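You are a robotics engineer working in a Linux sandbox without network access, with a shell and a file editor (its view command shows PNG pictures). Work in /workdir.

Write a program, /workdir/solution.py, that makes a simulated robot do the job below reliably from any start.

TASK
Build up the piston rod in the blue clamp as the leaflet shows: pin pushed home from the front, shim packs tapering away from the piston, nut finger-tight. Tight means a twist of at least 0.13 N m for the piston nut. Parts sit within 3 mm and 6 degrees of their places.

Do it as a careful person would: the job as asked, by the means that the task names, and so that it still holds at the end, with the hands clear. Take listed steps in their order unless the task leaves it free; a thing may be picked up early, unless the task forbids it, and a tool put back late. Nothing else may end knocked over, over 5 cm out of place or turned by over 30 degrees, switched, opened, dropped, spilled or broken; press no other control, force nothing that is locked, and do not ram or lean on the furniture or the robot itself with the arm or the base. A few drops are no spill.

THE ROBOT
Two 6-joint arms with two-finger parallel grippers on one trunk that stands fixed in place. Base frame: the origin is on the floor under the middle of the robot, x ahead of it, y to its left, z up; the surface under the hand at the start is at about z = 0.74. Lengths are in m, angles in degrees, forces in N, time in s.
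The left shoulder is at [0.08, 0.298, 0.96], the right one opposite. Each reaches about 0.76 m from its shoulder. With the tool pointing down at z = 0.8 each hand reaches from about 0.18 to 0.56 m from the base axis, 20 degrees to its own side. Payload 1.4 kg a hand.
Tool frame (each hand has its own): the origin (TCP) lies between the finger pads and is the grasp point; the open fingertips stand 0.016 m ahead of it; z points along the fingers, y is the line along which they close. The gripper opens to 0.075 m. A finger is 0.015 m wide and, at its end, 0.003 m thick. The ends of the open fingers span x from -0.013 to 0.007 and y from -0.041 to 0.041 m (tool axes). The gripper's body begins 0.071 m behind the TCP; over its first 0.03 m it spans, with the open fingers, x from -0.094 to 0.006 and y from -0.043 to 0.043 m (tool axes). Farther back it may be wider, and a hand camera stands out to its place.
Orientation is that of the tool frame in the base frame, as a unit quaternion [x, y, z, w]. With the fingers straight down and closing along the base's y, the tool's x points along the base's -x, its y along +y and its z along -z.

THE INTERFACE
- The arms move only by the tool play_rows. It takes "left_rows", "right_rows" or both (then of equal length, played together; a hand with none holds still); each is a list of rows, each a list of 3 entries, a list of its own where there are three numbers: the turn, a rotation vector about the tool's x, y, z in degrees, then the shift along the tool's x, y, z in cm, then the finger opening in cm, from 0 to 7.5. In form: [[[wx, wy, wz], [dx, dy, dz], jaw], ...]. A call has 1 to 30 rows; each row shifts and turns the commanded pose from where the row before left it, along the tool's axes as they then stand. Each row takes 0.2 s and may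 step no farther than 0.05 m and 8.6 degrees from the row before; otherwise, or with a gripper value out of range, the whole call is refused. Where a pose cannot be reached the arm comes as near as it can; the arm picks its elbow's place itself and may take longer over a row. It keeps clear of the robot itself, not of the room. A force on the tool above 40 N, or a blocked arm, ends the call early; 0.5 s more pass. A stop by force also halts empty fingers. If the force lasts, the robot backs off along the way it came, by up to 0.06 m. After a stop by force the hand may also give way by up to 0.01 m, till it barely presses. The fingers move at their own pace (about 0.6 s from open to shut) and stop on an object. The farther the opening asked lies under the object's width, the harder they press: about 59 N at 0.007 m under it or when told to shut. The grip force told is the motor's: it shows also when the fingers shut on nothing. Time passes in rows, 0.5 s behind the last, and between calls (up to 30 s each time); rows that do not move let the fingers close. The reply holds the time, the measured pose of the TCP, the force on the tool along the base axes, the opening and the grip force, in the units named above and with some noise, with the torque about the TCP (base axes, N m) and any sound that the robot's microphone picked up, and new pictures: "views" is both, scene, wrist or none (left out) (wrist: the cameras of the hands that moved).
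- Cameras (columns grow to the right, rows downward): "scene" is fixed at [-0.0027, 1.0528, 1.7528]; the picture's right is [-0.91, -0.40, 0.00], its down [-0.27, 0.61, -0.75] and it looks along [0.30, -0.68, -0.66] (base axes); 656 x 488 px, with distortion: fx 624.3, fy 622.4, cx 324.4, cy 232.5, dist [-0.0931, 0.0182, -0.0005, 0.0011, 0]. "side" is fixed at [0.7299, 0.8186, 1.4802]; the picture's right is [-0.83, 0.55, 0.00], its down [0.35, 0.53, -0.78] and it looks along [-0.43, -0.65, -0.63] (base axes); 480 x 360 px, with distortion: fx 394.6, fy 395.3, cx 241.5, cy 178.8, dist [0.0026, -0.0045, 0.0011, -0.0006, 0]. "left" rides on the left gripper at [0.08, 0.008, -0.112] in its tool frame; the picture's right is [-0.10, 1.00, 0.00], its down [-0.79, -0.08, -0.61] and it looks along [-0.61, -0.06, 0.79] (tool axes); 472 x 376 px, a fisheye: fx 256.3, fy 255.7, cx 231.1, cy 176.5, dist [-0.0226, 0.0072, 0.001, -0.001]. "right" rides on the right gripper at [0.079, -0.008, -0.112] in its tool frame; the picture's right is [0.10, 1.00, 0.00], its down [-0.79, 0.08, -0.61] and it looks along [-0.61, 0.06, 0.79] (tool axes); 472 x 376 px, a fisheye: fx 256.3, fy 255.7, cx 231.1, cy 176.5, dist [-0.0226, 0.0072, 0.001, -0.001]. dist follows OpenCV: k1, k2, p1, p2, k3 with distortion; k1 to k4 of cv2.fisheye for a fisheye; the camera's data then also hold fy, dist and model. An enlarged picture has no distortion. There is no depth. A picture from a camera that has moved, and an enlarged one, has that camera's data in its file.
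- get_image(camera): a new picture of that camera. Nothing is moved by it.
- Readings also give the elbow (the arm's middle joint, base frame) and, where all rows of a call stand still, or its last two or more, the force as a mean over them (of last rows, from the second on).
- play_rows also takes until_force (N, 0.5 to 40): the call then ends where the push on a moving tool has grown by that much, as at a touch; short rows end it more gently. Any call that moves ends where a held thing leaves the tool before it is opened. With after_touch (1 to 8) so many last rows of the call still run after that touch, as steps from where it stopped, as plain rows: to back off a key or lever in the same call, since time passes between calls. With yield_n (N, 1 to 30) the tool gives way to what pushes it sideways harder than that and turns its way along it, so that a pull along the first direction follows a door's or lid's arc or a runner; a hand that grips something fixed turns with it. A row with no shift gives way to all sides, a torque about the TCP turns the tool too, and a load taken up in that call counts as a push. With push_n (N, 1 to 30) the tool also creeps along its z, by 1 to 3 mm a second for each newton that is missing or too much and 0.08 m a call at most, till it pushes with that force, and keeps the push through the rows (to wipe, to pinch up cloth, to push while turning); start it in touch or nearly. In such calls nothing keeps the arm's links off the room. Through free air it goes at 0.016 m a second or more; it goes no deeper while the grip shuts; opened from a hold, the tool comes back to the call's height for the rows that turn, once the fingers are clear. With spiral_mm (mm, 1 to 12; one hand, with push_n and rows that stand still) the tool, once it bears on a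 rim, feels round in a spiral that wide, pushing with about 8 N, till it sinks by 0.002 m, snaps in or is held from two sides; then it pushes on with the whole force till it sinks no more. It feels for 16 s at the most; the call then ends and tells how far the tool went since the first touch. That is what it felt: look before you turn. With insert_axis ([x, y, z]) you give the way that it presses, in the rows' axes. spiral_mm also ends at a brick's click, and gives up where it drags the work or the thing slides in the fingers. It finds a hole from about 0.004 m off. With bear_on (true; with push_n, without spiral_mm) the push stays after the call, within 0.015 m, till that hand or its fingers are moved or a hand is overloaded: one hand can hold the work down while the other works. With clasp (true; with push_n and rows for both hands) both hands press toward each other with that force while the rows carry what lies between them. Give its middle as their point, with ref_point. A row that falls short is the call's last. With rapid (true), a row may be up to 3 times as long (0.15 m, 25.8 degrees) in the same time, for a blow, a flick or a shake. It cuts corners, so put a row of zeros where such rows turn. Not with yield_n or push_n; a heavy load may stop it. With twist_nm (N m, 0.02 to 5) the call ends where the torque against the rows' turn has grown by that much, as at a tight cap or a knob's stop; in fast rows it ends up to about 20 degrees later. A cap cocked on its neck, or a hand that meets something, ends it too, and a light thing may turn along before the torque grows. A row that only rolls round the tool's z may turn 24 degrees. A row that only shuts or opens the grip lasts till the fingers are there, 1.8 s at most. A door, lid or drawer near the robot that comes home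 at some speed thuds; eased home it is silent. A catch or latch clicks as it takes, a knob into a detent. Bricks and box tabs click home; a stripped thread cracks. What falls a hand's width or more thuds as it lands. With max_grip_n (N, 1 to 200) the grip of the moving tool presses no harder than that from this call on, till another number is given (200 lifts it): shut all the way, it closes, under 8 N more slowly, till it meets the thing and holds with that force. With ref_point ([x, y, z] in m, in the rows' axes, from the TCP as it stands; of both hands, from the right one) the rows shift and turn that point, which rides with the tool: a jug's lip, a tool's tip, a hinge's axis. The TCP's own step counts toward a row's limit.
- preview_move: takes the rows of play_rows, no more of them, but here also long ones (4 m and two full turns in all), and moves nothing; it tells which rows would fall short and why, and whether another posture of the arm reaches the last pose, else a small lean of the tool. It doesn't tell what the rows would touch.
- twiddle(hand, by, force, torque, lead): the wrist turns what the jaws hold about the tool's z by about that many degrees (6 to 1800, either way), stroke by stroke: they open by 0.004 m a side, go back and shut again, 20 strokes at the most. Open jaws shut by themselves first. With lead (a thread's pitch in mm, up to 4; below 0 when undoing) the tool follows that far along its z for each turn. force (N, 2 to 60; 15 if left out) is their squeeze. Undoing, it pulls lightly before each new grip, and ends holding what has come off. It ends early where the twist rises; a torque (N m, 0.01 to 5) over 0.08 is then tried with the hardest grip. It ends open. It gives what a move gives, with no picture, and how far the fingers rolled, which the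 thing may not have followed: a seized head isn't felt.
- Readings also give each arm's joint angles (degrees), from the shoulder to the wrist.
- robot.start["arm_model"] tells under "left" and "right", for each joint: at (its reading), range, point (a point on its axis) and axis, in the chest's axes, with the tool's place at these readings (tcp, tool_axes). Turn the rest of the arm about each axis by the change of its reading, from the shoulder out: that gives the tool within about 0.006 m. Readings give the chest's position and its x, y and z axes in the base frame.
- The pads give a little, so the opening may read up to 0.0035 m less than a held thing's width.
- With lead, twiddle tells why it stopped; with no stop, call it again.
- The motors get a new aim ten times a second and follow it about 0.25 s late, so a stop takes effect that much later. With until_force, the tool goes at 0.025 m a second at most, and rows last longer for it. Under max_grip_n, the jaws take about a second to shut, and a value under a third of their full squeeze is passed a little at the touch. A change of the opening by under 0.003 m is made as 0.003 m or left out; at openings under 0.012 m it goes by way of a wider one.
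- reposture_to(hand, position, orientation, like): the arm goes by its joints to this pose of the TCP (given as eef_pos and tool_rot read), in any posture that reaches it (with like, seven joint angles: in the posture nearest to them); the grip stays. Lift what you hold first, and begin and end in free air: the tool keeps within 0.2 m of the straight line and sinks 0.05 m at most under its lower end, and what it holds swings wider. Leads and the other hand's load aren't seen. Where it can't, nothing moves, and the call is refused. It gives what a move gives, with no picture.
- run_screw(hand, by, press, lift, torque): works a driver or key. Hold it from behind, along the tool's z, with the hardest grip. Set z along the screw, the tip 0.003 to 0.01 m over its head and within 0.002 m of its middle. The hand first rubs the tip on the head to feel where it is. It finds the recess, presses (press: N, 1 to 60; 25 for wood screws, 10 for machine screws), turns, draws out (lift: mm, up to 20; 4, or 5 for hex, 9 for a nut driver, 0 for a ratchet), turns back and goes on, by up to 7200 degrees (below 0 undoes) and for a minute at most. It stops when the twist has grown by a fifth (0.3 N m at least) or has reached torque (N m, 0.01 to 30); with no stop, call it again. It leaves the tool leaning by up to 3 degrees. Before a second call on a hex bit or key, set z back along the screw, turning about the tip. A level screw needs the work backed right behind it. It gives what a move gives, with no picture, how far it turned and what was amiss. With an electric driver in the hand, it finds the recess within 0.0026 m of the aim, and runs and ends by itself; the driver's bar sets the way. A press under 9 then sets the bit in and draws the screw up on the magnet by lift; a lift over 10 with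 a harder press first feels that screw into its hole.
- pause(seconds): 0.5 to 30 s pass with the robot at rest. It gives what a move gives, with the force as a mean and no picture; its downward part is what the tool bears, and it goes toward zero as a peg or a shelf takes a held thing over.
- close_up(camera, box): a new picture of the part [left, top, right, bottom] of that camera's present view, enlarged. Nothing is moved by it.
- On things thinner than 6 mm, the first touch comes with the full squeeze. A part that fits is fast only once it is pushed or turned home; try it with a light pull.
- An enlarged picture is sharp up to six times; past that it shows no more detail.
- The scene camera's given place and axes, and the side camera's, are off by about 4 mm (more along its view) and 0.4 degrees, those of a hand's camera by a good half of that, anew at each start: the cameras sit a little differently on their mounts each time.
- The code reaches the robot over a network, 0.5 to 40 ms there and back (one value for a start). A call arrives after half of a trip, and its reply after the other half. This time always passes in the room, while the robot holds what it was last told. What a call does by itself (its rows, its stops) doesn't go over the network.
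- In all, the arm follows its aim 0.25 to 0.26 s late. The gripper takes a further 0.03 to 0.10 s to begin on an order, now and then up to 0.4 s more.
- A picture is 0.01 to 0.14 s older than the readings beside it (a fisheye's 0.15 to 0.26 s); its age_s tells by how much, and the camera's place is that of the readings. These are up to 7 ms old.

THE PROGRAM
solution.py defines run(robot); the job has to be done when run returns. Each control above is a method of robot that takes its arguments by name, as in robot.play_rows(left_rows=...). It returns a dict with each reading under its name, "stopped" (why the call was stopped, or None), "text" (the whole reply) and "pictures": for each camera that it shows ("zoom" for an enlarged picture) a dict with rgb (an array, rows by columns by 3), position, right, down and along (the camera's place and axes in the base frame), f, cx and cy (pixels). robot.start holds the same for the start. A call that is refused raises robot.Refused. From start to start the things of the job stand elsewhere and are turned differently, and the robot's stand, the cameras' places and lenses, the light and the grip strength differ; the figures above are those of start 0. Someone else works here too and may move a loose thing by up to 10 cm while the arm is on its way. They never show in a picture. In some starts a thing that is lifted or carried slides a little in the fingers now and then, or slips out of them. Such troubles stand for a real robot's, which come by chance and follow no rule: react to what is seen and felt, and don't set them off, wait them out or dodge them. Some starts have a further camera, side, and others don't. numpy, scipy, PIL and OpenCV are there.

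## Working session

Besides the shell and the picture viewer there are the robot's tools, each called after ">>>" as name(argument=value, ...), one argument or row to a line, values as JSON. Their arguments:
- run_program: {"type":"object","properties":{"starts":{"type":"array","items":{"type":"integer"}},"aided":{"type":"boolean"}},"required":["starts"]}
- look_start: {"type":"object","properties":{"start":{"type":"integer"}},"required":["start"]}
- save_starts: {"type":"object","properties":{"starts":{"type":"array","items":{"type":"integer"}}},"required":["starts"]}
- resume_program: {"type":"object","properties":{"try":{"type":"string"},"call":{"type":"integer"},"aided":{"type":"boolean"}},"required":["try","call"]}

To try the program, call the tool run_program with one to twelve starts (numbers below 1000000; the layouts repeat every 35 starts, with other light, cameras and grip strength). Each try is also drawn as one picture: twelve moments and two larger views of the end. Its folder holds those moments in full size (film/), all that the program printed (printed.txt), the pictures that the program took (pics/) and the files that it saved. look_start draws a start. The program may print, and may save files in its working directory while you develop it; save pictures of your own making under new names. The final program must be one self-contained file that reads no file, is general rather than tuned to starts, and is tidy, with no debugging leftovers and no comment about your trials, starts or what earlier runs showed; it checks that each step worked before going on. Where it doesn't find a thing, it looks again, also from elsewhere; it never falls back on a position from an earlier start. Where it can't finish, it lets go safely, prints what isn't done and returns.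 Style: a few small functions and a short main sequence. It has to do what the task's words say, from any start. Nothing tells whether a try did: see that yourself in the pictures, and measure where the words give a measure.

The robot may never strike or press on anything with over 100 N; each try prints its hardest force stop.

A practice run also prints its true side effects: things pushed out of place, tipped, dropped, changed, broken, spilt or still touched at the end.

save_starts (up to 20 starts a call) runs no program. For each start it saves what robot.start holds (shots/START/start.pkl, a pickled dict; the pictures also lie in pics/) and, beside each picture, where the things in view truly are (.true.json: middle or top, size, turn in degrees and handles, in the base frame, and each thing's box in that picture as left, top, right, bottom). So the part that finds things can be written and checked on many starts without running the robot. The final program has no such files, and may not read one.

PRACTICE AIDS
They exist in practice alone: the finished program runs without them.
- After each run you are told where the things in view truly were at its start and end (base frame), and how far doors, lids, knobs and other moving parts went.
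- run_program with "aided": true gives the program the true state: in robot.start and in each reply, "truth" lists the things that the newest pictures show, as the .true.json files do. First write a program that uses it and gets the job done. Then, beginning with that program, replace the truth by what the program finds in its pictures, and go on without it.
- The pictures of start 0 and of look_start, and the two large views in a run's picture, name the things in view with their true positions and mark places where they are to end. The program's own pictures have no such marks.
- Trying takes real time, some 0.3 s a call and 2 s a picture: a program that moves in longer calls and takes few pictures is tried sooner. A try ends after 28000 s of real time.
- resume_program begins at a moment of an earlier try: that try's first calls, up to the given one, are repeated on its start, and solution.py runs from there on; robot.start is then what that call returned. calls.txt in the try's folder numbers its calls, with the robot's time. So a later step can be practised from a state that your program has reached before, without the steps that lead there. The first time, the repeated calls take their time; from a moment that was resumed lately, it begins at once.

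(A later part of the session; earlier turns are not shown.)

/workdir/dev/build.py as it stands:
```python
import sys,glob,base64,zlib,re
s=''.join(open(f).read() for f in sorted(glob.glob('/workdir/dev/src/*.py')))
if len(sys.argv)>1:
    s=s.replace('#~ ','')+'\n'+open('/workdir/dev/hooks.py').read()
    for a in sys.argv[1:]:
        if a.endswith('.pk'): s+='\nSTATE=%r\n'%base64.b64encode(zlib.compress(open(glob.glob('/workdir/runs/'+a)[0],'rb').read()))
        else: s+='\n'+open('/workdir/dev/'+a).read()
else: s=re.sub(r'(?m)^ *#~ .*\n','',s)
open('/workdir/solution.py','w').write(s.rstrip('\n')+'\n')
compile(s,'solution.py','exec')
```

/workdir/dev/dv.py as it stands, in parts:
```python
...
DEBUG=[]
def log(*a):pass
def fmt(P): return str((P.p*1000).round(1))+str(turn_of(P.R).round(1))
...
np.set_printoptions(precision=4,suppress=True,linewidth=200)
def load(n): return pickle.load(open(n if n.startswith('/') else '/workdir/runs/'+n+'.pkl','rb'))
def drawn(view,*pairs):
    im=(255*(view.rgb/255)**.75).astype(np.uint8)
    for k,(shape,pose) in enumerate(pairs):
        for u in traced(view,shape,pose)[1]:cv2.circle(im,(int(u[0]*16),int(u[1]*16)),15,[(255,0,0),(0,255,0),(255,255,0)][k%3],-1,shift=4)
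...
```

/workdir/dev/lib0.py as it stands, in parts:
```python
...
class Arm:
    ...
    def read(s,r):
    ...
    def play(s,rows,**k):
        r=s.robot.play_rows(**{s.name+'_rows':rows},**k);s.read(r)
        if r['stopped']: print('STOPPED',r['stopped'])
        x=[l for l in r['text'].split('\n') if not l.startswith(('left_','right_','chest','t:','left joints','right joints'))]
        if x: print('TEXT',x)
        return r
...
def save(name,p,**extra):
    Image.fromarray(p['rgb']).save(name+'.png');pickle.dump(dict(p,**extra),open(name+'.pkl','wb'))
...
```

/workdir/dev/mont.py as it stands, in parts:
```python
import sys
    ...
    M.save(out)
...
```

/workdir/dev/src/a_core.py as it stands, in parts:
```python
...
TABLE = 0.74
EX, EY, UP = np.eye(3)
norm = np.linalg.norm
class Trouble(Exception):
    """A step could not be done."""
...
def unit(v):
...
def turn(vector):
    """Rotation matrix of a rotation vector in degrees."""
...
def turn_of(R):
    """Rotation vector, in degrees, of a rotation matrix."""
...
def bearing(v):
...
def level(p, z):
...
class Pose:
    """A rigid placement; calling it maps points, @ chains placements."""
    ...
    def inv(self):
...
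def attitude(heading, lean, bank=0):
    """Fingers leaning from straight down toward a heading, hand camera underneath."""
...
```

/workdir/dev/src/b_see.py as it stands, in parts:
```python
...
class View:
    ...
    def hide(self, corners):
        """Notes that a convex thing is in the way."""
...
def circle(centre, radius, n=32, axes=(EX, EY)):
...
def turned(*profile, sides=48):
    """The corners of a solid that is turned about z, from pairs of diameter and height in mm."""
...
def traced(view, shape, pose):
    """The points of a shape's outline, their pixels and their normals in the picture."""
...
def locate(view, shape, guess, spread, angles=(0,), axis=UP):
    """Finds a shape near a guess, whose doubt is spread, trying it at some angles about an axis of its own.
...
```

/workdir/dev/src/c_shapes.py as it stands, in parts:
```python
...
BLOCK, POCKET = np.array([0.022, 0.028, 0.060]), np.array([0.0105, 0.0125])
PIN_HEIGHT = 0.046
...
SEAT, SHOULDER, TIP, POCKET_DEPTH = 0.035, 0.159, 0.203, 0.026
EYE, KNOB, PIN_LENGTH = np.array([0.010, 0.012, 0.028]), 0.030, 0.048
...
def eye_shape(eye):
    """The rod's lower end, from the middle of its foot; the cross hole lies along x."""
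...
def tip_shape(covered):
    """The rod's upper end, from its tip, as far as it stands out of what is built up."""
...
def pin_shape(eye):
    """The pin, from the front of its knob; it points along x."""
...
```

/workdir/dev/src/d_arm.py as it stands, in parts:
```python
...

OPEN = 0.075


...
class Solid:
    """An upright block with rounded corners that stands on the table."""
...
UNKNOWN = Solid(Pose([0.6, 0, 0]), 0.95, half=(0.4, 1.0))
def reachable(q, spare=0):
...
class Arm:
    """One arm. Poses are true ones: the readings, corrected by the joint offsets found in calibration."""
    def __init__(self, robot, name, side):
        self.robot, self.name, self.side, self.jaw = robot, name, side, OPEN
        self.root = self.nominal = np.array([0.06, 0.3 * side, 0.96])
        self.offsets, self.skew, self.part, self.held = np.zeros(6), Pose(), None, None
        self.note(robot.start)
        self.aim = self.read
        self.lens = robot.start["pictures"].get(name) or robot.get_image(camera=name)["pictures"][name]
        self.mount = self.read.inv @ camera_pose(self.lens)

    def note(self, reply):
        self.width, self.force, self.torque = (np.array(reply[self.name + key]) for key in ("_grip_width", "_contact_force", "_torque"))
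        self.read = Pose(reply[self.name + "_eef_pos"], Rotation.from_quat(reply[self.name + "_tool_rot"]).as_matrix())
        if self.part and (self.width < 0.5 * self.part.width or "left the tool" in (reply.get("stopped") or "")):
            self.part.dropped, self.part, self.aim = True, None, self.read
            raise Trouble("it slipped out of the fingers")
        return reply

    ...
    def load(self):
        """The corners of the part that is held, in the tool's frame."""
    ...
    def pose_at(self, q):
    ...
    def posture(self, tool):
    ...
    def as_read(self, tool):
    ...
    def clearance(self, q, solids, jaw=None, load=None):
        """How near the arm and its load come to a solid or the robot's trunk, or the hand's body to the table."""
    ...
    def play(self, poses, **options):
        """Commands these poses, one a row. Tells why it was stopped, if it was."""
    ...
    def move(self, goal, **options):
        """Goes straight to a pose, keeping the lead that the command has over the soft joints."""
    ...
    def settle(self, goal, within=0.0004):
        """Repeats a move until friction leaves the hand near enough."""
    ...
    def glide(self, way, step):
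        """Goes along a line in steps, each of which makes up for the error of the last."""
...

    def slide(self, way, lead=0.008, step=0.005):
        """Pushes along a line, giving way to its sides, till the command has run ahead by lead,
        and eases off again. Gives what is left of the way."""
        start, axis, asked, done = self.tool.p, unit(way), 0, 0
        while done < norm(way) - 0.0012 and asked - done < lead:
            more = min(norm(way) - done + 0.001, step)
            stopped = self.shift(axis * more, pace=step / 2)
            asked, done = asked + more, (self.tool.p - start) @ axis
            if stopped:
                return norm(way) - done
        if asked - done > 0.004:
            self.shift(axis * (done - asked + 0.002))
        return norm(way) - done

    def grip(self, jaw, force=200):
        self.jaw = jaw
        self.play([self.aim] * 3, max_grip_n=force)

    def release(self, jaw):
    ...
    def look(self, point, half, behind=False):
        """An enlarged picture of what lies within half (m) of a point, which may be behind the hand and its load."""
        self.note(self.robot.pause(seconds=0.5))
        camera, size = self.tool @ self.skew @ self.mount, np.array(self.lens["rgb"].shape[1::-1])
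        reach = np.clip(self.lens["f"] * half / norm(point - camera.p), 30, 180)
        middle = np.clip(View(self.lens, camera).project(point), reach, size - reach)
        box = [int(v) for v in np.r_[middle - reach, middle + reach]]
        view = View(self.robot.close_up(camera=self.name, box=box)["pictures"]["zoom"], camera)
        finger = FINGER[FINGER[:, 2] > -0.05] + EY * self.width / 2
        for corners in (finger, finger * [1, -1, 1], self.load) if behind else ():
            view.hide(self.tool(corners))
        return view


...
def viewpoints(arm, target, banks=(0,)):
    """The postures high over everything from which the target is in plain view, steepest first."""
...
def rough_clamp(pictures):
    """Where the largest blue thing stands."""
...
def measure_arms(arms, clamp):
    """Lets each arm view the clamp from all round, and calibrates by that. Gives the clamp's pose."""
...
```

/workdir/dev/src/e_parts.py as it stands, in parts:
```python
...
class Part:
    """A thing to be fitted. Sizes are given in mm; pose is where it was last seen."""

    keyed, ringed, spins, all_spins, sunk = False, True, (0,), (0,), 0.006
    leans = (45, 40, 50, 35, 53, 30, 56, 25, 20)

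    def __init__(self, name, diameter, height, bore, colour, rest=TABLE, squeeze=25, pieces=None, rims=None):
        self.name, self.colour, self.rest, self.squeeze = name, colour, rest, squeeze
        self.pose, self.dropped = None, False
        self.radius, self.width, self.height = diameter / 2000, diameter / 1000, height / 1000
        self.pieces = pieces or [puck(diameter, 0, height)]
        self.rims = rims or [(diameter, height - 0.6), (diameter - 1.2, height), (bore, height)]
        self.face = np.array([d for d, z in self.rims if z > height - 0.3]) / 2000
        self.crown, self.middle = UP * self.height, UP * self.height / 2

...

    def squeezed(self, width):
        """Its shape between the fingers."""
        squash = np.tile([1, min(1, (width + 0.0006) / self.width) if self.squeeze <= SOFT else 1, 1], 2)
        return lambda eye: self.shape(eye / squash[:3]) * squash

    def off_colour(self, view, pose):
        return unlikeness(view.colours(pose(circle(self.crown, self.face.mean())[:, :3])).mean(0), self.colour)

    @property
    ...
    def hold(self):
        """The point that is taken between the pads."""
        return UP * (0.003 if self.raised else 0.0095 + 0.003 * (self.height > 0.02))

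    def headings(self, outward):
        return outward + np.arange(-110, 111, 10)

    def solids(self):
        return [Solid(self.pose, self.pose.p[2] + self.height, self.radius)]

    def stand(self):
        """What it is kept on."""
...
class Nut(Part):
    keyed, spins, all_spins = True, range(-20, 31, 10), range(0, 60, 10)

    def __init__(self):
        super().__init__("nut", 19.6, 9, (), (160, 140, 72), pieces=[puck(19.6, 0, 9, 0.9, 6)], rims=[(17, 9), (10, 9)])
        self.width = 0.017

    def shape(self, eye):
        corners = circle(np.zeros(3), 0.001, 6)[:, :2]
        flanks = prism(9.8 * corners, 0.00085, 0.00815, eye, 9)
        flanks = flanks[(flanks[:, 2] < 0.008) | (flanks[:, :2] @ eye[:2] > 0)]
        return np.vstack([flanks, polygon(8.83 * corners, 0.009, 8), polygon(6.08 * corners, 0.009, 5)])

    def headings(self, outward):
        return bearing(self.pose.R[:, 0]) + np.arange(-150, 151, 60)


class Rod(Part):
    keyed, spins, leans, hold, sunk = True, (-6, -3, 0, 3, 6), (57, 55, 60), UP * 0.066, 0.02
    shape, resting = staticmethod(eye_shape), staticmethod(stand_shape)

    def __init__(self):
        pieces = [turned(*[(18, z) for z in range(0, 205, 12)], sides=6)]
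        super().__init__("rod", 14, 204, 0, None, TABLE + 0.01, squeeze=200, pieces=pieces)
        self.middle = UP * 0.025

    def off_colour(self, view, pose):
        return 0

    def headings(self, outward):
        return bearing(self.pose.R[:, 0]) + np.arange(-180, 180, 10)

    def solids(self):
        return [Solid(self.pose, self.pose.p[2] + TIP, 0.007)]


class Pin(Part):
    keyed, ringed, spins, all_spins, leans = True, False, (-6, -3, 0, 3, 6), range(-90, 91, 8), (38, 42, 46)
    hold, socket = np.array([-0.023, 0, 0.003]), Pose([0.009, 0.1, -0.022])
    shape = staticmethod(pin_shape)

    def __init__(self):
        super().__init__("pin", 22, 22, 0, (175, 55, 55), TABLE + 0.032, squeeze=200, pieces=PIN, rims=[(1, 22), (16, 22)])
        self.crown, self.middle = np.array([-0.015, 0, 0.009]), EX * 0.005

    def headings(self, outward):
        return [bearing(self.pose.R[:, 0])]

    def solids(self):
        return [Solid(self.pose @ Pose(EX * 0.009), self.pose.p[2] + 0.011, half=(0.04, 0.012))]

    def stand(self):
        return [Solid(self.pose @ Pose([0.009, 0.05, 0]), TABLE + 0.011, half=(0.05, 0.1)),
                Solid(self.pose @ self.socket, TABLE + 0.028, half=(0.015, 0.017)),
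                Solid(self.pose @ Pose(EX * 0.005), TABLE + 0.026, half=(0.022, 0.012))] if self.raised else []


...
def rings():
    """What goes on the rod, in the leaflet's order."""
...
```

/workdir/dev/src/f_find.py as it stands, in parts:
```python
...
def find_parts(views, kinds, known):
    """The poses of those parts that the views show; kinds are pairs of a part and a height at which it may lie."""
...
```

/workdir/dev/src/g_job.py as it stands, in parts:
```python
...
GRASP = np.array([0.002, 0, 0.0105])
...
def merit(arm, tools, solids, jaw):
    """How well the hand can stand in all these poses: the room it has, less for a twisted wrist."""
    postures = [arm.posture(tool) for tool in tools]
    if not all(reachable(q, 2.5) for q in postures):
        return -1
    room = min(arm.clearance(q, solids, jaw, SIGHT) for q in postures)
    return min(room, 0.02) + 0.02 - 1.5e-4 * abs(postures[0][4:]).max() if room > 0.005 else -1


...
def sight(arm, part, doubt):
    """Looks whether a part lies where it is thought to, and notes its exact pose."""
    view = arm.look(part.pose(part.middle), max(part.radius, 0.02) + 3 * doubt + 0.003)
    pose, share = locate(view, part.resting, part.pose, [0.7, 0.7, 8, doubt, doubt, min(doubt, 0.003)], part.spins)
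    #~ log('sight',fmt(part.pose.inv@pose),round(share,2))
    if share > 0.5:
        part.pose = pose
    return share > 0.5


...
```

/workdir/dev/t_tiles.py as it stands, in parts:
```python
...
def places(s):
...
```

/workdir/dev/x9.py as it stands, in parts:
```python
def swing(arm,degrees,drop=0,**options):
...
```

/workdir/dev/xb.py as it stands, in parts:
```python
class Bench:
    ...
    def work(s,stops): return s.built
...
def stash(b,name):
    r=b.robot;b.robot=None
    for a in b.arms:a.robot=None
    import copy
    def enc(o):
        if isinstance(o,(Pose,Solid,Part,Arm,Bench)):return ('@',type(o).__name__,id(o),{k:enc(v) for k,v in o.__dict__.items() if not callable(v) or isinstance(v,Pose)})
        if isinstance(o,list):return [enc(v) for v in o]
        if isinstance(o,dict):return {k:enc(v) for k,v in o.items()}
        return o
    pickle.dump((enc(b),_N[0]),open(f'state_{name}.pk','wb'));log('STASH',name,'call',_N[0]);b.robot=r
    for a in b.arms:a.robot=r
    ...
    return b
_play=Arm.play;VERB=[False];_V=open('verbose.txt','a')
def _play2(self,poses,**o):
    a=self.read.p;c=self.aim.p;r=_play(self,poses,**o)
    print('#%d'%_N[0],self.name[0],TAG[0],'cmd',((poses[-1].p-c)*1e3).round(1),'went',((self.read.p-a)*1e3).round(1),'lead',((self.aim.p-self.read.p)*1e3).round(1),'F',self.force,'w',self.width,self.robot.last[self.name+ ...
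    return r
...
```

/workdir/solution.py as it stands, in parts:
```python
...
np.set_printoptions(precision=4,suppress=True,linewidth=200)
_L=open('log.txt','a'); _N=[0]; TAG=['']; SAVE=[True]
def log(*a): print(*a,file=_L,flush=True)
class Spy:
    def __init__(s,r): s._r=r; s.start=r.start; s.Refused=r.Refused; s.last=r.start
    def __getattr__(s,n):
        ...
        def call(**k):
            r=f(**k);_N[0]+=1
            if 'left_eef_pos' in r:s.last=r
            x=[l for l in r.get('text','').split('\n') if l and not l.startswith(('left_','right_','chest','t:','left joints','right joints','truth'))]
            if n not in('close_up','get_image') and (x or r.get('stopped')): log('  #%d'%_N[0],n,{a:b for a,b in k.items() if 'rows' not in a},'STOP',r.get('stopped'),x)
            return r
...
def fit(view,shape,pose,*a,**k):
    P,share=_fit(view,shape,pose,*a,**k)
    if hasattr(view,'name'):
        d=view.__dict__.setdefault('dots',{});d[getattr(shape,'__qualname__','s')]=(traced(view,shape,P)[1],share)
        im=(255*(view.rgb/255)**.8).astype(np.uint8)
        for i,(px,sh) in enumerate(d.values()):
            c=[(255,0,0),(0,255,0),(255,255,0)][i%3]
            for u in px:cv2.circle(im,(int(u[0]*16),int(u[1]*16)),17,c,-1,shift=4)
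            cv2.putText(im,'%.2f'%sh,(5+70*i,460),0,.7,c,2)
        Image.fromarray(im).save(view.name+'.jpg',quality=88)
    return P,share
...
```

```bash
cd /workdir/dev; python3 - <<'EOF'
s=open('src/e_parts.py').read()
def rep(a,b):
    global s
    assert s.count(a)==1,a
    s=s.replace(a,b)
rep('''    """A thing to be fitted. Sizes are given in mm; pose is where it was last seen."""

    keyed, ringed, spins, all_spins, sunk = False, True, (0,), (0,), 0.006
    leans = (45, 40, 50, 35, 53, 30, 56, 25, 20)
''','''    """A thing to be fitted. Sizes are given in mm; pose is where it was last seen. It goes along way,
    by depth from its first touch, to its home, which is reckoned from the rod's tip or from the clamp."""

    keyed, ringed, on_rod, spins, all_spins = False, True, True, (0,), (0,)
    leans, way, sunk, lying = (45, 40, 50, 35, 53, 30, 56, 25, 20), -UP, 0.006, TABLE
''')
rep('self.pose, self.dropped = None, False','self.pose, self.astray = None, False')
rep('''    def squeezed(self''','''    def fitted(self, eye):
        return self.shape(eye)

    def squeezed(self''')
rep('''        return UP * (0.003 if self.raised else 0.0095 + 0.003 * (self.height > 0.02))
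''','''        return UP * (0.003 if self.raised else np.interp(self.height, [0.004, 0.009, 0.014, 0.022], [0.0072, 0.0095, 0.0095, 0.0125]))

    def stages(self, tool):
        """The stretches of its way, each from an edge on which it may catch, as far as the hand can go along."""
        c, s = -tool.R[2, 2], -tool.R[2, 0]
        room = min((0.0815 - 0.005 * s) / c, 0.096 * s + 0.0815 * c - 0.004) - 0.009 + self.hold[2]
        end = min(self.depth - max(0.0115 - self.hold[2], 0.003), room)
        return [(0, 0.008), (TIP - SHOULDER, end)] if end > TIP - SHOULDER else [(0, end)]
''')
rep('''    def headings(self, outward):
        return bearing(self.pose.R[:, 0]) + np.arange(-150, 151, 60)
''','''    def headings(self, outward):
        return bearing(self.pose.R[:, 0]) + np.arange(-270, 271, 60)

    def stages(self, tool):
        return [(0, self.depth)]
''')
rep('''    keyed, spins, all_spins = True, range(-20, 31, 10), range(0, 60, 10)
''','''    keyed, spins, all_spins = True, range(-20, 31, 10), range(0, 60, 10)
    home, depth, seat = Pose(UP * -0.005), 0.005, Pose(UP * -0.012)
''')
rep('''    keyed, spins, leans, hold, sunk = True, (-6, -3, 0, 3, 6), (57, 55, 60), UP * 0.066, 0.02
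''','''    keyed, on_rod, spins, leans, hold, sunk = True, False, (-6, -3, 0, 3, 6), (57, 55, 60), UP * 0.066, 0.02
    home, depth = Pose(UP * (BLOCK[2] - POCKET_DEPTH)), POCKET_DEPTH
''')
rep('''    def off_colour(self, view, pose):
        return 0
''','''    def fitted(self, eye):
        outline = eye_shape(eye)
        return outline[outline[:, 2] > POCKET_DEPTH + 0.001]

    def off_colour(self, view, pose):
        return 0

    def stages(self, tool):
        return [(0, self.depth + 0.001)]
''')
rep('''    keyed, ringed, spins, all_spins, leans = True, False, (-6, -3, 0, 3, 6), range(-90, 91, 8), (38, 42, 46)
    hold, socket = np.array([-0.023, 0, 0.003]), Pose([0.009, 0.1, -0.022])
''','''    keyed, ringed, on_rod, spins, all_spins = True, False, False, (-6, -3, 0, 3, 6), range(-90, 91, 8)
    leans, way, lying, hold = (38, 42, 46), EX, TABLE + 0.011, np.array([-0.023, 0, 0.003])
    home, depth, socket = Pose([-BLOCK[0], 0, PIN_HEIGHT]), PIN_LENGTH, Pose([0.009, 0.1, -0.022])
''')
rep('''    def headings(self, outward):
        return [bearing(self.pose.R[:, 0])]
''','''    def fitted(self, eye):
        outline = pin_shape(eye)
        return outline[outline[:, 0] < 0]

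    def headings(self, outward):
        return [bearing(self.pose.R[:, 0])]

    def stages(self, tool):
        return [(0, self.depth + 0.001)]
''')
s=s.rstrip('\n')+'''


def stacked(parts):
    """Gives the rings their homes. The seal sits in a recess, and the stop plate on the rod's shoulder."""
    top = SEAT
    for part in parts:
        top = {"rod seal": top - 0.004, "stop plate": SHOULDER}.get(part.name, top)
        part.home, part.depth, top = Pose(UP * (top - TIP)), TIP - top, top + part.height
    return parts


'''
open('src/e_parts.py','w').write(s)
s=open('src/d_arm.py').read()
rep('''            self.part.dropped, self.part, self.aim = True, None, self.read
''','''            self.part, self.aim = None, self.read
''')
rep('''    def slide(self, way, lead=0.008, step=0.005):''','''    def slide(self, way, lead):''')
rep('''            more = min(norm(way) - done + 0.001, step)
            stopped = self.shift(axis * more, pace=step / 2)
''','''            step = 0.005 if done < 0.011 else 0.013
            more = min(norm(way) - done + 0.001, step)
            stopped = self.shift(axis * more, pace=step / 1.9)
''')
rep('''    def grip(self''','''    def swing(self, centre, lean, heading, step=20, **options):
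        """Sets the jaws, then turns to a heading about the upright through centre, by step degrees a row."""
        start = bearing(self.tool.R[:, 2])
        headings = np.linspace(start, heading, int(abs(heading - start) / (step + 0.5)) + 2)[1:]
        return self.play([self.aim] + [self.as_read(hand_at(centre, h, lean)) for h in headings], rapid=True, **options)

    def grip(self''')
rep('''OPEN = 0.075
''','''OPEN, GRASP = 0.075, np.array([0.002, 0, 0.0105])


def hand_at(point, heading, lean):
    """The hand's pose with the middle of its pads at a point."""
    R = attitude(heading, lean)
    return Pose(point - R @ GRASP, R)
''')
open('src/d_arm.py','w').write(s)
EOF
cat > src/g_bench.py <<'EOF'
# ------------------------------------------------------------------- bench

class Bench:
    """What is known of the table: the clamp, the loose parts and what is built up."""

    def __init__(self, robot):
        self.arms = [Arm(robot, "left", 1), Arm(robot, "right", -1)]
        self.rod, self.pin, self.nut = Rod(), Pin(), Nut()
        self.loose = [self.rod, self.pin, *stacked(rings()), self.nut]
        self.clamp, self.stands, self.stack, self.marks = rough_clamp(robot.start["pictures"]), {}, [], {}

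    @property
    def plate(self):
        return Solid(self.clamp, TABLE + 0.017, half=(0.05, 0.07))

    def surroundings(self, but=None):
        """The solids beside the work. The leaflet behind it counts as a wall."""
        wall = max([self.clamp.p[0] + 0.18] + [part.pose.p[0] + 0.035 for part in self.loose[:1] if part.pose])
        parts = [solid for part in self.loose if part.pose and part is not but for solid in part.solids()]
        return [self.plate, Solid(Pose([wall + 1, 0, 0]), 1.05, half=(1, 1))] + sum(self.stands.values(), parts)

    def solids(self, but=None):
        return self.surroundings(but) + self.stack + [Solid(self.clamp, TABLE + BLOCK[2], half=BLOCK[:2])]

    def travel(self, arm, goal):
        for other in self.arms:
            if other is not arm:
                other.park(self.solids())
        arm.travel(goal, self.solids(arm.part))

    def park(self):
        for arm in self.arms:
            arm.park(self.solids())

    def tiles(self, shift):
        """Pictures from above of all the table."""
        for arm, rows in zip(self.arms, ((0.52, 0.3, 0.08), (-0.1, -0.32))):
            arm.jaw = OPEN
            for target in [np.array([x, y, TABLE]) + shift for k, y in enumerate(rows) for x in (0.31, 0.5, 0.68)[::(-1) ** k]]:
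                for q in itertools.islice(viewpoints(arm, target), 1):
                    arm.travel(arm.pose_at(q), [UNKNOWN] + self.stack[:1])
                    #~ TAG[0]='tile'
                    view = arm.look(target, TILE, True)
                    view.hide(self.clamp(turned((46, 60), (40, 237), sides=8)) if self.stack else [])
                    view.target = target
                    yield view
            arm.park([UNKNOWN] + self.stack[:1])

    def survey(self):
        """Finds the loose parts, looking again from elsewhere while some are missing."""
        self.park()
        views, sought = [], [part for part in self.loose if part is not self.rod]
        for shift in ([0, 0, 0], [-0.07, 0.09, 0]):
            views += self.tiles(shift)
            kinds = [(part, rest) for part in sought for rest in {part.rest, part.lying if part.astray else part.rest}]
            found = find_parts(views, kinds, [self.plate])
            #~ log('survey',now(),'missing',[p.name for p in sought if p not in found],{p.name:(P.p.round(3).tolist()) for p,P in found.items() if not p.pose or norm(p.pose.p-P.p)>.008})
            for part in sought:
                part.astray = part not in found
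            if len(found) == len(sought):
                break
        if any(part.pose and part.raised and norm(part.pose.p - pose.p) > 0.015 for part, pose in found.items()):
            self.stands = {}
        for part in sought:
            part.pose = found.get(part)
            self.stands[part] = part.stand() if part.pose else []
        if self.rod in self.loose:
            self.rod.pose = self.pin.pose and self.pin.pose @ self.pin.socket

    def mark(self, arm, part):
        """Where this arm last found what a part's home is reckoned from."""
        return self.marks.get((arm, part.on_rod), self.clamp @ self.rod.home @ Pose(UP * TIP) if part.on_rod else self.clamp)

    def landmark(self, arm, part, doubt):
        """The same, as the arm's camera sees it now."""
        guess = self.mark(arm, part)
        point, half, shape = ((UP * -0.026, 0.032, tip_shape(TIP - max(part.depth, 0.012))) if part.on_rod
                              else ([-0.011, 0, 0.045], 0.06, clamp_shape))
        #~ TAG[0]=part.name.replace(' ','')+'_mark'
        view = arm.look(guess(point), half, True)
        pose, share = locate(view, shape, guess, [0.7, 0.7, 1, doubt, doubt, 0.002])
        #~ log(' mark',fmt(guess.inv@pose),round(share,2))
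        if share < 0.45:
            return guess
        self.marks[arm, part.on_rod] = Pose(pose.p, self.clamp.R)
        return pose

    def note_fitted(self, part):
        home, top = self.clamp @ self.rod.home, TABLE + self.rod.home.p[2] + TIP
        self.stack.append(Solid(home, top, 0.007) if part is self.rod else
                          Solid(home @ Pose(EX * -0.037), TABLE + 0.057, half=(0.015, 0.011)) if part is self.pin else
                          Solid(home, top - part.depth + part.height, part.radius))
        self.loose.remove(part)


EOF
cat > src/h_take.py <<'EOF'
# ------------------------------------------------------------------ taking

SIGHT = np.linspace([0.08, 0, -0.112], GRASP, 16)[1:-3]


def opening(part):
    return min(OPEN, 2 * part.radius + 0.018)


def merit(arm, tools, solids, jaw):
    """How well the hand can stand in all these poses: the room it has, less for a twisted wrist."""
    postures = [arm.posture(tool) for tool in tools]
    if not all(reachable(q, 2.5) for q in postures):
        return -1
    room = min(arm.clearance(q, solids, jaw, SIGHT) for q in postures)
    return min(room, 0.02) + 0.02 - 1.5e-4 * abs(postures[0][4:]).max() if room > 0.005 else -1


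def plan(bench, part):
    """The arm, and its poses for taking a part and for holding it at the start of its way in."""
    best, solids, around, source = (0, None), bench.solids(part), bench.surroundings(part), part.pose(part.hold)
    for (rank, lean), arm in itertools.product(enumerate(part.leans), bench.arms):
        if best[0] > 0.08 - 0.003 * rank:
            break

        def rated(point, headings, offsets, solids):
            tools = [hand_at(point, heading, lean) for heading in headings]
            return [(merit(arm, [tool + way for way in offsets], solids, opening(part)), tool) for tool in tools]

        headings = np.array(part.headings(bearing(source - arm.root)))
        takes = rated(source, headings, [UP * 0, UP * 0.04], solids)
        if max(take[0] for take in takes) < 0:
            continue
        goal = bench.mark(arm, part) @ part.home + part.way * -part.depth
        target, stops = goal(part.hold), [part.way * -0.02, part.way * min(part.depth, 0.09)]
        if part.on_rod:
            pairs = itertools.product(takes, rated(target, bearing(target - arm.root) + np.arange(-60, 61, 15), stops, around))
        else:
            pairs = zip(takes, rated(target, headings + bearing(goal.R[:, 0]) - bearing(part.pose.R[:, 0]), stops, around))
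        for (a, take), (b, put) in pairs:
            if a + b - 0.003 * rank > best[0]:
                best = a + b - 0.003 * rank, (arm, take, put)
    if not best[1]:
        raise Trouble("it lies out of reach")
    return best[1]


def sight(arm, part, doubt):
    """Looks whether a part lies where it is thought to, and notes its exact pose."""
    #~ TAG[0]=part.name.replace(' ','')+'_sight'
    view = arm.look(part.pose(part.middle), max(part.radius, 0.02) + 3 * doubt + 0.003)
    pose, share = locate(view, part.resting, part.pose, [0.7, 0.7, 8, doubt, doubt, min(doubt, 0.003)], part.spins)
    #~ log(' sight',fmt(part.pose.inv@pose),round(share,2),'col %.1f'%part.off_colour(view,pose))
    if share > 0.5:
        part.pose = pose
    return share > 0.5


def take(bench, arm, part, tool):
    """Takes a part and lifts it, with the hand leaning and heading as in tool."""
    def over_part():
        R = turn(UP * (bearing(part.pose.R[:, 0]) - yaw) * part.keyed) @ tool.R
        return Pose(part.pose(part.hold) - R @ GRASP, R)

    if len(part.spins) == 1:
        part.pose = Pose(part.pose.p, turn(UP * bearing(tool.R[:, 2])))
    yaw, arm.jaw = bearing(part.pose.R[:, 0]), opening(part)
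    back = UP * 0.04 if part.height < 0.1 else level(tool.R[:, 2], 0) * -0.035
    bench.travel(arm, tool + back)
    if not sight(arm, part, 0.006):
        raise Trouble("it is no longer where it was")
    arm.settle(over_part() + back / 3, 0.002)
    arm.settle(over_part(), 0.001)
    sight(arm, part, 0.0012)
    arm.settle(over_part(), 0.0007)
    arm.grip(0, part.squeeze)
    #~ show(arm,' grip',over_part())
    if not 0.75 * part.width < arm.width < part.width + 0.003:
        arm.grip(opening(part))
        arm.move(arm.tool + back)
        raise Trouble("the grip missed it")
    held = arm.tool.inv @ part.pose
    arm.part, arm.held, part.astray = part, held + EY * -held(part.hold)[1], True
    arm.glide(UP * part.sunk, 0.005)
    arm.shift(UP * 0.03)


def look_in_hand(arm):
    """Notes how the part sits in the hand now, since it may have slid."""
    part, held = arm.part, arm.held

    def beside_pads(eye):
        outline = part.squeezed(arm.width)(eye)
        x, y, z = (held(outline[:, :3]) - GRASP).T
        return outline[(abs(y) < arm.width / 2 - 0.0002) | (np.hypot(x, z) > 0.025)]

    #~ TAG[0]=part.name.replace(' ','')+'_hand'
    view = arm.look((arm.tool @ held)(part.middle), max(part.radius, 0.015) + 0.008)
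    pose, share = locate(view, beside_pads, arm.tool @ held, [1.5, 1.5, 3, 0.0012, 0.0012, 0.0012])
    if share < 0.75:
        wide = locate(view, beside_pads, arm.tool @ held, [3, 3, 3, 0.004, 0.004, 0.004], range(-20, 21, 5), held.R[1])
        #~ log(' narrow',fmt(held.inv@arm.tool.inv@pose),round(share,2),'wide',fmt(held.inv@arm.tool.inv@wide[0]),round(wide[1],2))
        pose, share = wide if wide[1] > share + 0.12 else (pose, share)
    #~ log(' in hand',fmt(held.inv@arm.tool.inv@pose),round(share,2))
    if share > 0.4:
        arm.held = arm.tool.inv @ pose


def let_go(bench):
    """Puts whatever is held back where it was taken from."""
    for arm in bench.arms:
        part = arm.part
        if part:
            tool = part.pose @ arm.held.inv
            bench.travel(arm, tool + UP * 0.04)
            enter(arm, tool + UP * part.sunk, UP * -part.sunk)
            arm.release(opening(part))
            arm.shift(level(arm.tool.R[:, 2], 0) * -0.04 + UP * 0.03)


EOF
cat > src/i_fit.py <<'EOF'
# ----------------------------------------------------------------- fitting

def enter(arm, mouth, way):
    """Moves what is held along a way that begins at an edge, feeling about if it catches there.
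    mouth is the hand's pose at that edge. Gives the one that worked, or None."""
    axis, aside = unit(way), mouth.R[:, 1]
    for a, b in [(0, 0), (1, 0), (-1, 0), (2, 0), (-2, 0), (0, 1), (0, -1)]:
        spot = mouth + 0.0012 * (a * np.cross(axis, aside) + b * aside)
        arm.settle(spot + axis * -0.0035, 0.0005)
        #~ show(arm,' hover',spot)
        left = arm.slide(axis * ((spot.p + way - arm.tool.p) @ axis), 0.006 + 0.006 * abs(axis[0]))
        #~ show(arm,' slid %d %d left %.1f'%(a,b,left*1e3),spot)
        if left < 0.0028:
            return spot
    return None


def line_up(bench, arm, doubt):
    """Looks at the part in the hand and at where it goes. Gives the hand's pose for their first touch."""
    part = arm.part
    look_in_hand(arm)
    goal = bench.landmark(arm, part, doubt) @ part.home @ Pose(part.way * -part.depth)
    if part.on_rod:
        goal = Pose(goal.p, turn(UP * bearing((arm.tool @ arm.held).R[:, 0])))
    return goal @ arm.held.inv


def insert(bench, arm):
    """Brings the part in the hand as far along its way as the hand can go."""
    part = arm.part
    way = bench.clamp.R @ part.way
    for _ in range(3):
        arm.settle(line_up(bench, arm, 0.004) + way * -0.009, 0.001)
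        first = mouth = line_up(bench, arm, 0.002)
        for start, end in part.stages(mouth):
            mouth = mouth and enter(arm, mouth + way * start, way * (end - start))
        if mouth:
            return
        arm.glide(way * ((first.p - arm.tool.p) @ way - 0.015), 0.01)
    raise Trouble("it caught on its way in")


def shortfall(bench, arm, part):
    """How far a part is seen to stand short of its home; infinite if it is not seen there."""
    home = (bench.mark(arm, part) if part.on_rod else bench.landmark(arm, part, 0.003)) @ part.home
    spread = [1, 1, 3, 0.002, 0.002, 0.002] if part.on_rod else [0.5] * 3 + list(0.0004 + 0.003 * abs(part.way))
    #~ TAG[0]=part.name.replace(' ','')+'_seat'
    view = arm.look(home(part.middle - 0.02 * EX * part.way), 0.032, True)
    pose, share = locate(view, part.fitted, home, spread, part.spins)
    #~ log(' seat',fmt(home.inv@pose),round(share,2))
    return -home.inv(pose.p) @ part.way if share > 0.38 else np.inf


def inspect(bench, part):
    """The same from a better place, and the arm that looked."""
    point = (bench.mark(None, part) @ part.home)(part.middle)
    for lean, arm, aside in itertools.product((45, 35, 55), sorted(bench.arms, key=lambda arm: norm(point - arm.root)), (0, 25, -25)):
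        heading, arm.jaw = bearing(point - arm.root) + aside, OPEN
        tool = hand_at(point + turn(UP * heading) @ [-0.07, 0, 0.05], heading, lean)
        if merit(arm, [tool], bench.solids(), OPEN) > 0:
            bench.travel(arm, tool)
            return shortfall(bench, arm, part), arm
    return np.inf, None


def fit_part(bench, part):
    """Takes a part to its place and lets go. Tells whether it is seen to sit there."""
    if not part.pose:
        raise Trouble("it was not found")
    arm, tool, put = plan(bench, part)
    #~ log(' plan',arm.name,arm.posture(tool).round(),arm.posture(put).round())
    take(bench, arm, part, tool)
    bench.travel(arm, put + part.way * -0.015)
    insert(bench, arm)
    arm.release(opening(part))
    gap = shortfall(bench, arm, part)
    arm.shift(level(arm.tool.R[:, 2], 0) * -0.085 + UP * 0.02 * (not part.on_rod), pace=0.02)
    return abs(gap) < 0.004


def install(bench, part):
    """Fits a part; where that fails, looks for it anew and starts over."""
    for attempt in range(4):
        #~ log('==',part.name,attempt,now())
        try:
            if attempt:
                bench.survey()
            if fit_part(bench, part):
                return bench.note_fitted(part)
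            why = "it does not sit right"
        except Trouble as trouble:
            why = trouble
            #~ log('TROUBLE',trouble,now())
            let_go(bench)
        if part.pose and part.astray and abs(inspect(bench, part)[0]) < 0.005:
            return bench.note_fitted(part)
    raise Trouble("%s: %s" % (part.name, why))


def push_pin_home(bench):
    """Checks the pin, and pushes on its knob with shut fingers while it stands out."""
    for _ in range(3):
        gap, arm = inspect(bench, bench.pin)
        #~ log('pin gap %.1f'%(gap*1e3),now())
        if gap < 0.0015:
            return
        if arm:
            home = bench.mark(arm, bench.pin) @ bench.pin.home
            tool, arm.jaw = hand_at(home([-KNOB - 0.022, 0, 0.002]), bearing(home.R[:, 0]), 45), 0
            bench.travel(arm, tool + UP * 0.02)
            arm.settle(tool, 0.001)
            arm.slide(home.R[:, 0] * 0.018, 0.014)
            arm.shift(home.R @ [-0.04, 0, 0.02])
    raise Trouble("the pin is not home")


EOF
cat > src/j_nut.py <<'EOF'
# --------------------------------------------------------------------- nut

PITCH, TIGHT, WIDE, SNUG = 0.00125, 0.27, 0.036, 0.014


class Spanner:
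    """Turns the nut on the rod by strokes of a leaning hand about the rod's axis."""

    def __init__(self, bench):
        self.bench, self.nut = bench, bench.nut
        for self.sweep, spare, self.lean, self.arm, aside in itertools.product(
                (120, 60), (10, 6, 3), (45, 50, 55, 60), bench.arms, (0, -4, 4)):
            tip = bench.mark(self.arm, self.nut).p
            self.middle = bearing(tip - self.arm.root) + aside
            if all(reachable(self.arm.posture(hand_at(tip, self.middle + self.sweep * side, self.lean)), spare)
                   for side in (-0.5, 0, 0.5)):
                return
        raise Trouble("the nut is out of reach")

    def approach(self, first):
        """Looks at the nut and sets the open fingers at its flats, heading at first or up to 60 degrees on.
        Gives the point between them and how far the nut stands above its seat."""
        arm, nut = self.arm, self.nut
        seat, arm.jaw = self.bench.mark(arm, nut) @ nut.seat, WIDE
        self.bench.travel(arm, hand_at(seat(UP * 0.038), first - 30, self.lean))
        #~ TAG[0]='nut_on'
        view = arm.look(seat(UP * 0.008), 0.026, True)
        pose, share = locate(view, nut.shape, seat + UP * 0.003, [1, 1, 8, 0.003, 0.003, 0.003], nut.all_spins)
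        #~ log(' nut',fmt(seat.inv@pose),round(share,2),now())
        if share < 0.45:
            raise Trouble("the nut is not seen on the rod")
        centre, heading = pose.p + UP * 0.0102, first - (first - bearing(pose.R[:, 0]) - 30) % 60
        arm.settle(hand_at(centre + UP * 0.012, heading, self.lean), 0.003)
        arm.settle(hand_at(centre, heading, self.lean), 0.0008)
        return centre, pose.p[2] - seat.p[2]

    def run_down(self):
        """Spins the nut on with a light grip till it resists."""
        arm, first, last = self.arm, self.middle + self.sweep / 2, self.middle - self.sweep / 2
        centre, height = self.approach(first)
        trim, lowest = arm.aim.p - arm.read.p, centre[2] - max(height, 0)
        for _ in range(int(2500 / self.sweep)):
            centre[2] = max(centre[2] - PITCH * self.sweep / 360, lowest)
            arm.jaw = SNUG
            stopped = arm.swing(centre + trim, self.lean, last, 15, twist_nm=0.12)
            #~ show(arm,' stroke %s %.2f'%(stopped and stopped[:60],self.twist()),hand_at(centre,last,self.lean))
            if stopped or arm.width > self.nut.width + 0.0006:
                break
            arm.jaw = WIDE
            arm.swing(centre + trim, self.lean, first)
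            miss = centre - arm.tool(GRASP)
            #~ show(arm,' back',hand_at(centre,first,self.lean))
            trim += 0.6 * miss
            if norm(miss) > 0.0025:
                arm.settle(hand_at(centre, first, self.lean), 0.0012)
        self.let_go()

    def twist(self):
        arm = self.arm
        return (arm.torque - np.cross(arm.tool.R @ GRASP, arm.force))[2]

    def tighten(self):
        """Turns the nut in small steps with a hard grip. Tells whether it is tight on its seat."""
        arm, twist = self.arm, 0
        centre, height = self.approach(self.middle + 45)
        arm.grip(0)
        trim, heading = arm.aim.p - arm.read.p, bearing(arm.tool.R[:, 2])
        end = max(heading - 50, self.middle - 50)
        while heading > end and twist < TIGHT and abs(arm.width - self.nut.width) < 0.0018:
            heading -= 4 if twist < 0.1 else 2
            arm.swing(centre + trim, self.lean, heading)
            twist = self.twist()
            #~ log('  tight h %.1f lag %.1f'%(heading,bearing(arm.tool.R[:,2])-heading),'twist %.2f'%twist,arm.torque[2],arm.force,arm.width)
        self.let_go()
        return twist >= TIGHT and height < 0.004

    def let_go(self):
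        self.arm.grip(WIDE)
        self.arm.shift(UP * 0.028)


def screw_nut_down(bench):
    spanner = Spanner(bench)
    #~ log('spanner',spanner.arm.name,spanner.sweep,spanner.lean,now())
    for _ in range(4):
        spanner.run_down()
        if spanner.tighten():
            return
    raise Trouble("the nut is not tight")


EOF
cat > src/k_main.py <<'EOF'
# -------------------------------------------------------------------- main

def build(bench):
    bench.arms[1].park([UNKNOWN])
    bench.clamp = measure_arms(bench.arms, bench.clamp)
    bench.survey()
    for part in list(bench.loose):
        #~ if skip(bench,part):continue
        install(bench, part)
        if part is bench.pin:
            push_pin_home(bench)
        #~ stash(bench,part.name.replace(' ',''))
    screw_nut_down(bench)
    push_pin_home(bench)


def run(robot):
    #~ robot=Spy(robot)
    bench = Bench(robot)
    for step in (build, let_go, Bench.park):
        try:
            step(bench)
        except (Trouble, robot.Refused) as trouble:
            print("Not done:", trouble, "| still loose:", ", ".join(part.name for part in bench.loose) or "nothing")
    #~ log('END',now())
EOF
rm src/g_job.py
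cat > hooks.py <<'EOF'
import pickle, time
from PIL import Image
np.set_printoptions(precision=4,suppress=True,linewidth=200)
_L=open('log.txt','a'); _N=[0]; TAG=['cal']; SAVE=[True]; DEBUG=[]; _T=[0,time.time(),time.process_time()]; BARE=False
def log(*a): print(*a,file=_L,flush=True)
def now(): return '#%d t=%d real=%d cpu=%d'%(_N[0],_T[0],time.time()-_T[1],time.process_time()-_T[2])
def fmt(P): return str((P.p*1000).round(1))+str(turn_of(P.R).round(1))
def skip(bench,part): return BARE and part.on_rod and part is not bench.nut and (bench.loose.append(bench.loose.pop(bench.loose.index(part))) or True)
class Spy:
    def __init__(s,r): s._r=r; s.start=r.start; s.Refused=r.Refused; s.last=r.start
    def __getattr__(s,n):
        f=getattr(s._r,n)
        def call(**k):
            r=f(**k);_N[0]+=1
            if 'left_eef_pos' in r:s.last=r;_T[0]=r['t']
            x=[l[:200] for l in r.get('text','').split('\n') if l and not l.startswith(('left_','right_','chest','t:','left joints','right joints','truth','stopped'))]
            if n not in('close_up','get_image') and (x or r.get('stopped')): log('  !#%d'%_N[0],n,{a:b for a,b in k.items() if 'rows' not in a},'STOP',r.get('stopped'),x)
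            return r
        return call
_look=Arm.look
def _look2(self,point,half,*a,**k):
    v=_look(self,point,half,*a,**k);v.name='%04d_%s'%(_N[0],TAG[0])
    if SAVE[0]:
        pic=dict(v.lens,rgb=cv2.imencode('.jpg',v.rgb,[1,97,cv2.IMWRITE_JPEG_SAMPLING_FACTOR,cv2.IMWRITE_JPEG_SAMPLING_FACTOR_444])[1])
        pickle.dump(dict(pic=pic,cam=(v.pose.p,v.pose.R),tool=(self.tool.p,self.tool.R),w=self.width,point=point,arm=self.name,clear=np.packbits(v.clear),held=self.part and (self.held.p,self.held.R)),open(v.name+'.pkl','wb'))
    return v
Arm.look=_look2
_fit=fit
def fit(view,shape,pose,*a,**k):
    P,share=_fit(view,shape,pose,*a,**k)
    if hasattr(view,'name') and 'tile' not in view.name:
        d=view.__dict__.setdefault('dots',{});d[getattr(shape,'__qualname__','s')]=(traced(view,shape,P)[1],share)
        im=(255*(view.rgb/255)**.8).astype(np.uint8)
        for i,(px,sh) in enumerate(d.values()):
            c=[(255,0,0),(0,255,0),(255,255,0)][i%3]
            for u in px:cv2.circle(im,(int(u[0]*16),int(u[1]*16)),17,c,-1,shift=4)
            cv2.putText(im,'%.2f'%sh,(5+70*i,460),0,.7,c,2)
        Image.fromarray(im).save(view.name+'.jpg',quality=80)
    return P,share
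def show(arm,tag='',goal=None):
    t=arm.tool;r=arm.robot.last
    log(tag,'#%d'%_N[0],*(['err',((t.p-goal.p)*1000).round(1),'rot',turn_of(t.R@goal.R.T).round(1)] if goal else [t.p]),'F',arm.force,'w',arm.width,r[arm.name+'_grasp_force'])
def stash(b,name):
    r=b.arms[0].robot
    def enc(o):
        if isinstance(o,(Pose,Solid,Part,Arm,Bench)):return ('@',type(o).__name__,id(o),{k:enc(v) for k,v in o.__dict__.items() if k not in('robot','lens')})
        if isinstance(o,(list,tuple)):return type(o)(enc(v) for v in o)
        if isinstance(o,dict):return ('%',[(enc(k),enc(v)) for k,v in o.items()])
        return o
    pickle.dump((enc(b),_N[0],[dict(a.lens,rgb=np.zeros(a.lens['rgb'].shape,np.uint8)) for a in b.arms]),open(f'state_{name}.pk','wb'));log('STASH',name,now())
def revive(robot):
    import base64,zlib
    e,n,L=pickle.loads(zlib.decompress(base64.b64decode(STATE)));_N[0]=n;seen={}
    def dec(o):
        if isinstance(o,tuple) and len(o)==4 and isinstance(o[0],str) and o[0]=='@':
            if o[2] not in seen:
                x=seen[o[2]]=object.__new__(globals()[o[1]]);x.__dict__.update({k:dec(v) for k,v in o[3].items()})
            return seen[o[2]]
        if isinstance(o,tuple) and len(o)==2 and isinstance(o[0],str) and o[0]=='%':return {dec(k):dec(v) for k,v in o[1]}
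        if isinstance(o,(list,tuple)):return type(o)(dec(v) for v in o)
        return o
    b=dec(e)
    for a,l in zip(b.arms,L):a.robot=robot;a.lens=l;a.note(robot.start)
    return b
_play=Arm.play;_V=open('verbose.txt','a')
def _play2(self,poses,**o):
    a=self.read.p;c=self.aim.p;r=_play(self,poses,**o)
    print('#%d'%_N[0],self.name[0],TAG[0],'cmd',((poses[-1].p-c)*1e3).round(1),'went',((self.read.p-a)*1e3).round(1),'lead',((self.aim.p-self.read.p)*1e3).round(1),'F',self.force,'w',self.width,self.robot.last[self.name+'_grasp_force'],'T',self.torque,file=_V,flush=True)
    return r
Arm.play=_play2
EOF
cat > y1.py <<'EOF'
BARE=True
EOF
echo > y0.py
python3 - <<'EOF'
s=open('/workdir/dev/dv.py').read()
s=s.replace("def log(*a):pass","TAG=['']\ndef log(*a):pass\ndef now():return ''\ndef show(*a):pass")
s=s.replace("def load(n): return pickle.load(open(n if n.startswith('/') else '/workdir/runs/'+n+'.pkl','rb'))","""def load(n):
    d=pickle.load(open(n if n.startswith('/') else '/workdir/runs/'+n+'.pkl','rb'))
    if 'pic' in d and d['pic']['rgb'].ndim<3:d['pic']['rgb']=cv2.imdecode(d['pic']['rgb'],1)
    return d""")
open('/workdir/dev/dv.py','w').write(s)
EOF
cat > feas.py <<'EOF'
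from t_tiles import *
import json
C=json.load(open('clamps.json'))
class R: pass
def layout(s):
    r=R();r.start=start(s);b=Bench(r);P=places(s);P['nut washer']=P['small black washer']
    P['rod']=P['pin']@Pin.socket
    b.loose.remove(b.nut)
    for p in b.loose:p.pose=P[p.name];b.stands[p]=p.stand()
    return b
if __name__=='__main__':
  for s in map(int,sys.argv[1:]):
    b=layout(s);out=[];t=time.time()
    for p in list(b.loose):
        try:
            a,tk,put=plan(b,p);lean=round(np.degrees(np.arccos(-tk.R[2,2])));out.append(a.name[0]+('%d'%lean if lean!=45 else ''))
        except Trouble:out.append('%s:NONE(%.2f,%.2f)'%(p.name,*p.pose.p[:2]))
        b.note_fitted(p)
    S=Spanner(b)
    print(s,b.clamp.p[:2],' '.join(out),'|',S.arm.name,S.sweep,S.lean,'t %.0f'%(time.time()-t),flush=True)
EOF
export OMP_NUM_THREADS=1 OPENBLAS_NUM_THREADS=1; (python3 feas.py $(seq 0 17) & python3 feas.py $(seq 18 34); wait) | sort -n; df -h /workdir | tail -1; du -sh /workdir/runs
```

```text
0 [0.472 0.073] l57 l38 l r l l r r l l r l r l l l r r | left 120 45 t 6
1 [ 0.433 -0.062] r57 l38 l l r l l l l l r r r l r l r r | left 120 45 t 6
2 [0.526 0.133] l57 l38 l l end cover:NONE(0.69,-0.03) l50 l l l l r53 l l50 l l l r53 l | left 120 45 t 7
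3 [0.478 0.046] l57 l38 r l l r l r l r r r r l l r r l | left 120 45 t 7
4 [ 0.439 -0.032] r57 r38 r r l r l r r r r r r r r l r r | left 120 45 t 7
5 [ 0.43 -0.02] l57 l38 r r l50 r l r r50 l r r r r r l r r | left 120 45 t 7
6 [0.388 0.031] l57 l38 r l r l l l r r r r l r l r r r | left 120 45 t 9
7 [0.436 0.082] l57 l38 r l40 l l l l r l l r l l r l r l | left 120 45 t 8
8 [ 0.484 -0.032] l57 l38 r r r l r40 r r50 l r r r l r l r r | right 120 45 t 6
9 [0.433 0.022] l57 l38 r r r50 l l r l r r r r r r l r l | left 120 45 t 8
10 [0.565 0.028] l57 l38 r l l l l r l l r r r l r l r r | left 60 45 t 5
11 [ 0.46  -0.026] l57 l38 r l l l r r l r r r r l r l r l | left 120 45 t 6
12 [ 0.43  -0.017] l57 l38 r l r r r r r r r r r r r r r r | left 120 45 t 6
13 [0.433 0.079] l57 l38 r l40 r53 l r l r r r r l r r l r r | left 120 45 t 8
14 [0.52  0.043] l57 l38 l l l l l l spring:NONE(0.75,0.21) l r r l l l l r r | left 120 50 t 6
15 [0.379 0.082] l57 l38 l r r l r l r l l r l r l l l l | left 120 45 t 9
16 [0.523 0.088] l57 l38 r bump rubber:NONE(0.67,0.07) l l l l l spring collar:NONE(0.79,0.35) r r r l r l r r | left 120 45 t 5
17 [0.478 0.133] l57 l38 l l l l l l l l l l l l l l r l | left 120 45 t 7
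18 [0.427 0.028] l57 l38 r r l l l l l r l r l r l l r r | left 120 45 t 8
19 [0.376 0.127] l57 l38 l r l l r l r l l l l l l l l l | left 120 45 t 8
20 [0.373 0.079] l57 l38 l r r l l l l l l r l l l l r r | left 120 45 t 9
21 [ 0.535 -0.02 ] l57 l38 r l l l l r l l r r r l r l r r | right 120 60 t 5
22 [ 0.427 -0.086] r57 l38 r l l l l l r r r r r r r l r r | right 120 45 t 8
23 [0.427 0.016] l57 l38 l r l l l l l r r r l r r l r r | left 120 45 t 7
24 [ 0.487 -0.035] l57 l38 r l l l l r l r r r r l r r r r | right 120 45 t 6
25 [0.487 0.124] l57 l38 r l l l l r l l l l l l l l r r | left 120 45 t 8
26 [0.472 0.067] l57 l38 l l l l r l r l r l r l l l r r | left 120 45 t 8
27 [0.484 0.028] l57 l38 r l l r r l l r r r l r r l r l | left 120 45 t 6
28 [0.487 0.025] l57 l38 l l r r l l r l r r r l l r r l | left 120 45 t 7
29 [0.523 0.148] l57 l38 l l l l l l l l l l l l l l l50 l | left 120 45 t 7
30 [0.529 0.13 ] l57 l38 l l l l l l l l r53 l50 l50 l l l r53 l | left 120 45 t 7
31 [ 0.427 -0.02 ] l57 l38 r r r40 l r l l r r r r r r l r l | left 120 45 t 6
32 [0.421 0.025] l57 l38 l l r l r l l l r l l r l l r l | left 120 45 t 8
33 [ 0.475 -0.014] l57 l38 r l l l l r spring:NONE(0.62,-0.11) l r r r l r r r r | left 120 45 t 6
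34 [0.484 0.133] l57 l38 r l l l l l l l l r r l l l r l | left 120 45 t 7
/dev/vda        252G  2.3G   79G   3% /
810M	/workdir/runs
```

```bash
cd /workdir/dev; cat > y1.py <<'EOF'
BARE=True
_build=build
def build(bench):
    global TIGHT
    _build(bench)
    log('STRIP TEST');TIGHT=.9;s=Spanner(bench);s.tighten();s.tighten()
EOF
python3 build.py y1.py
```

```text
(no output)
```

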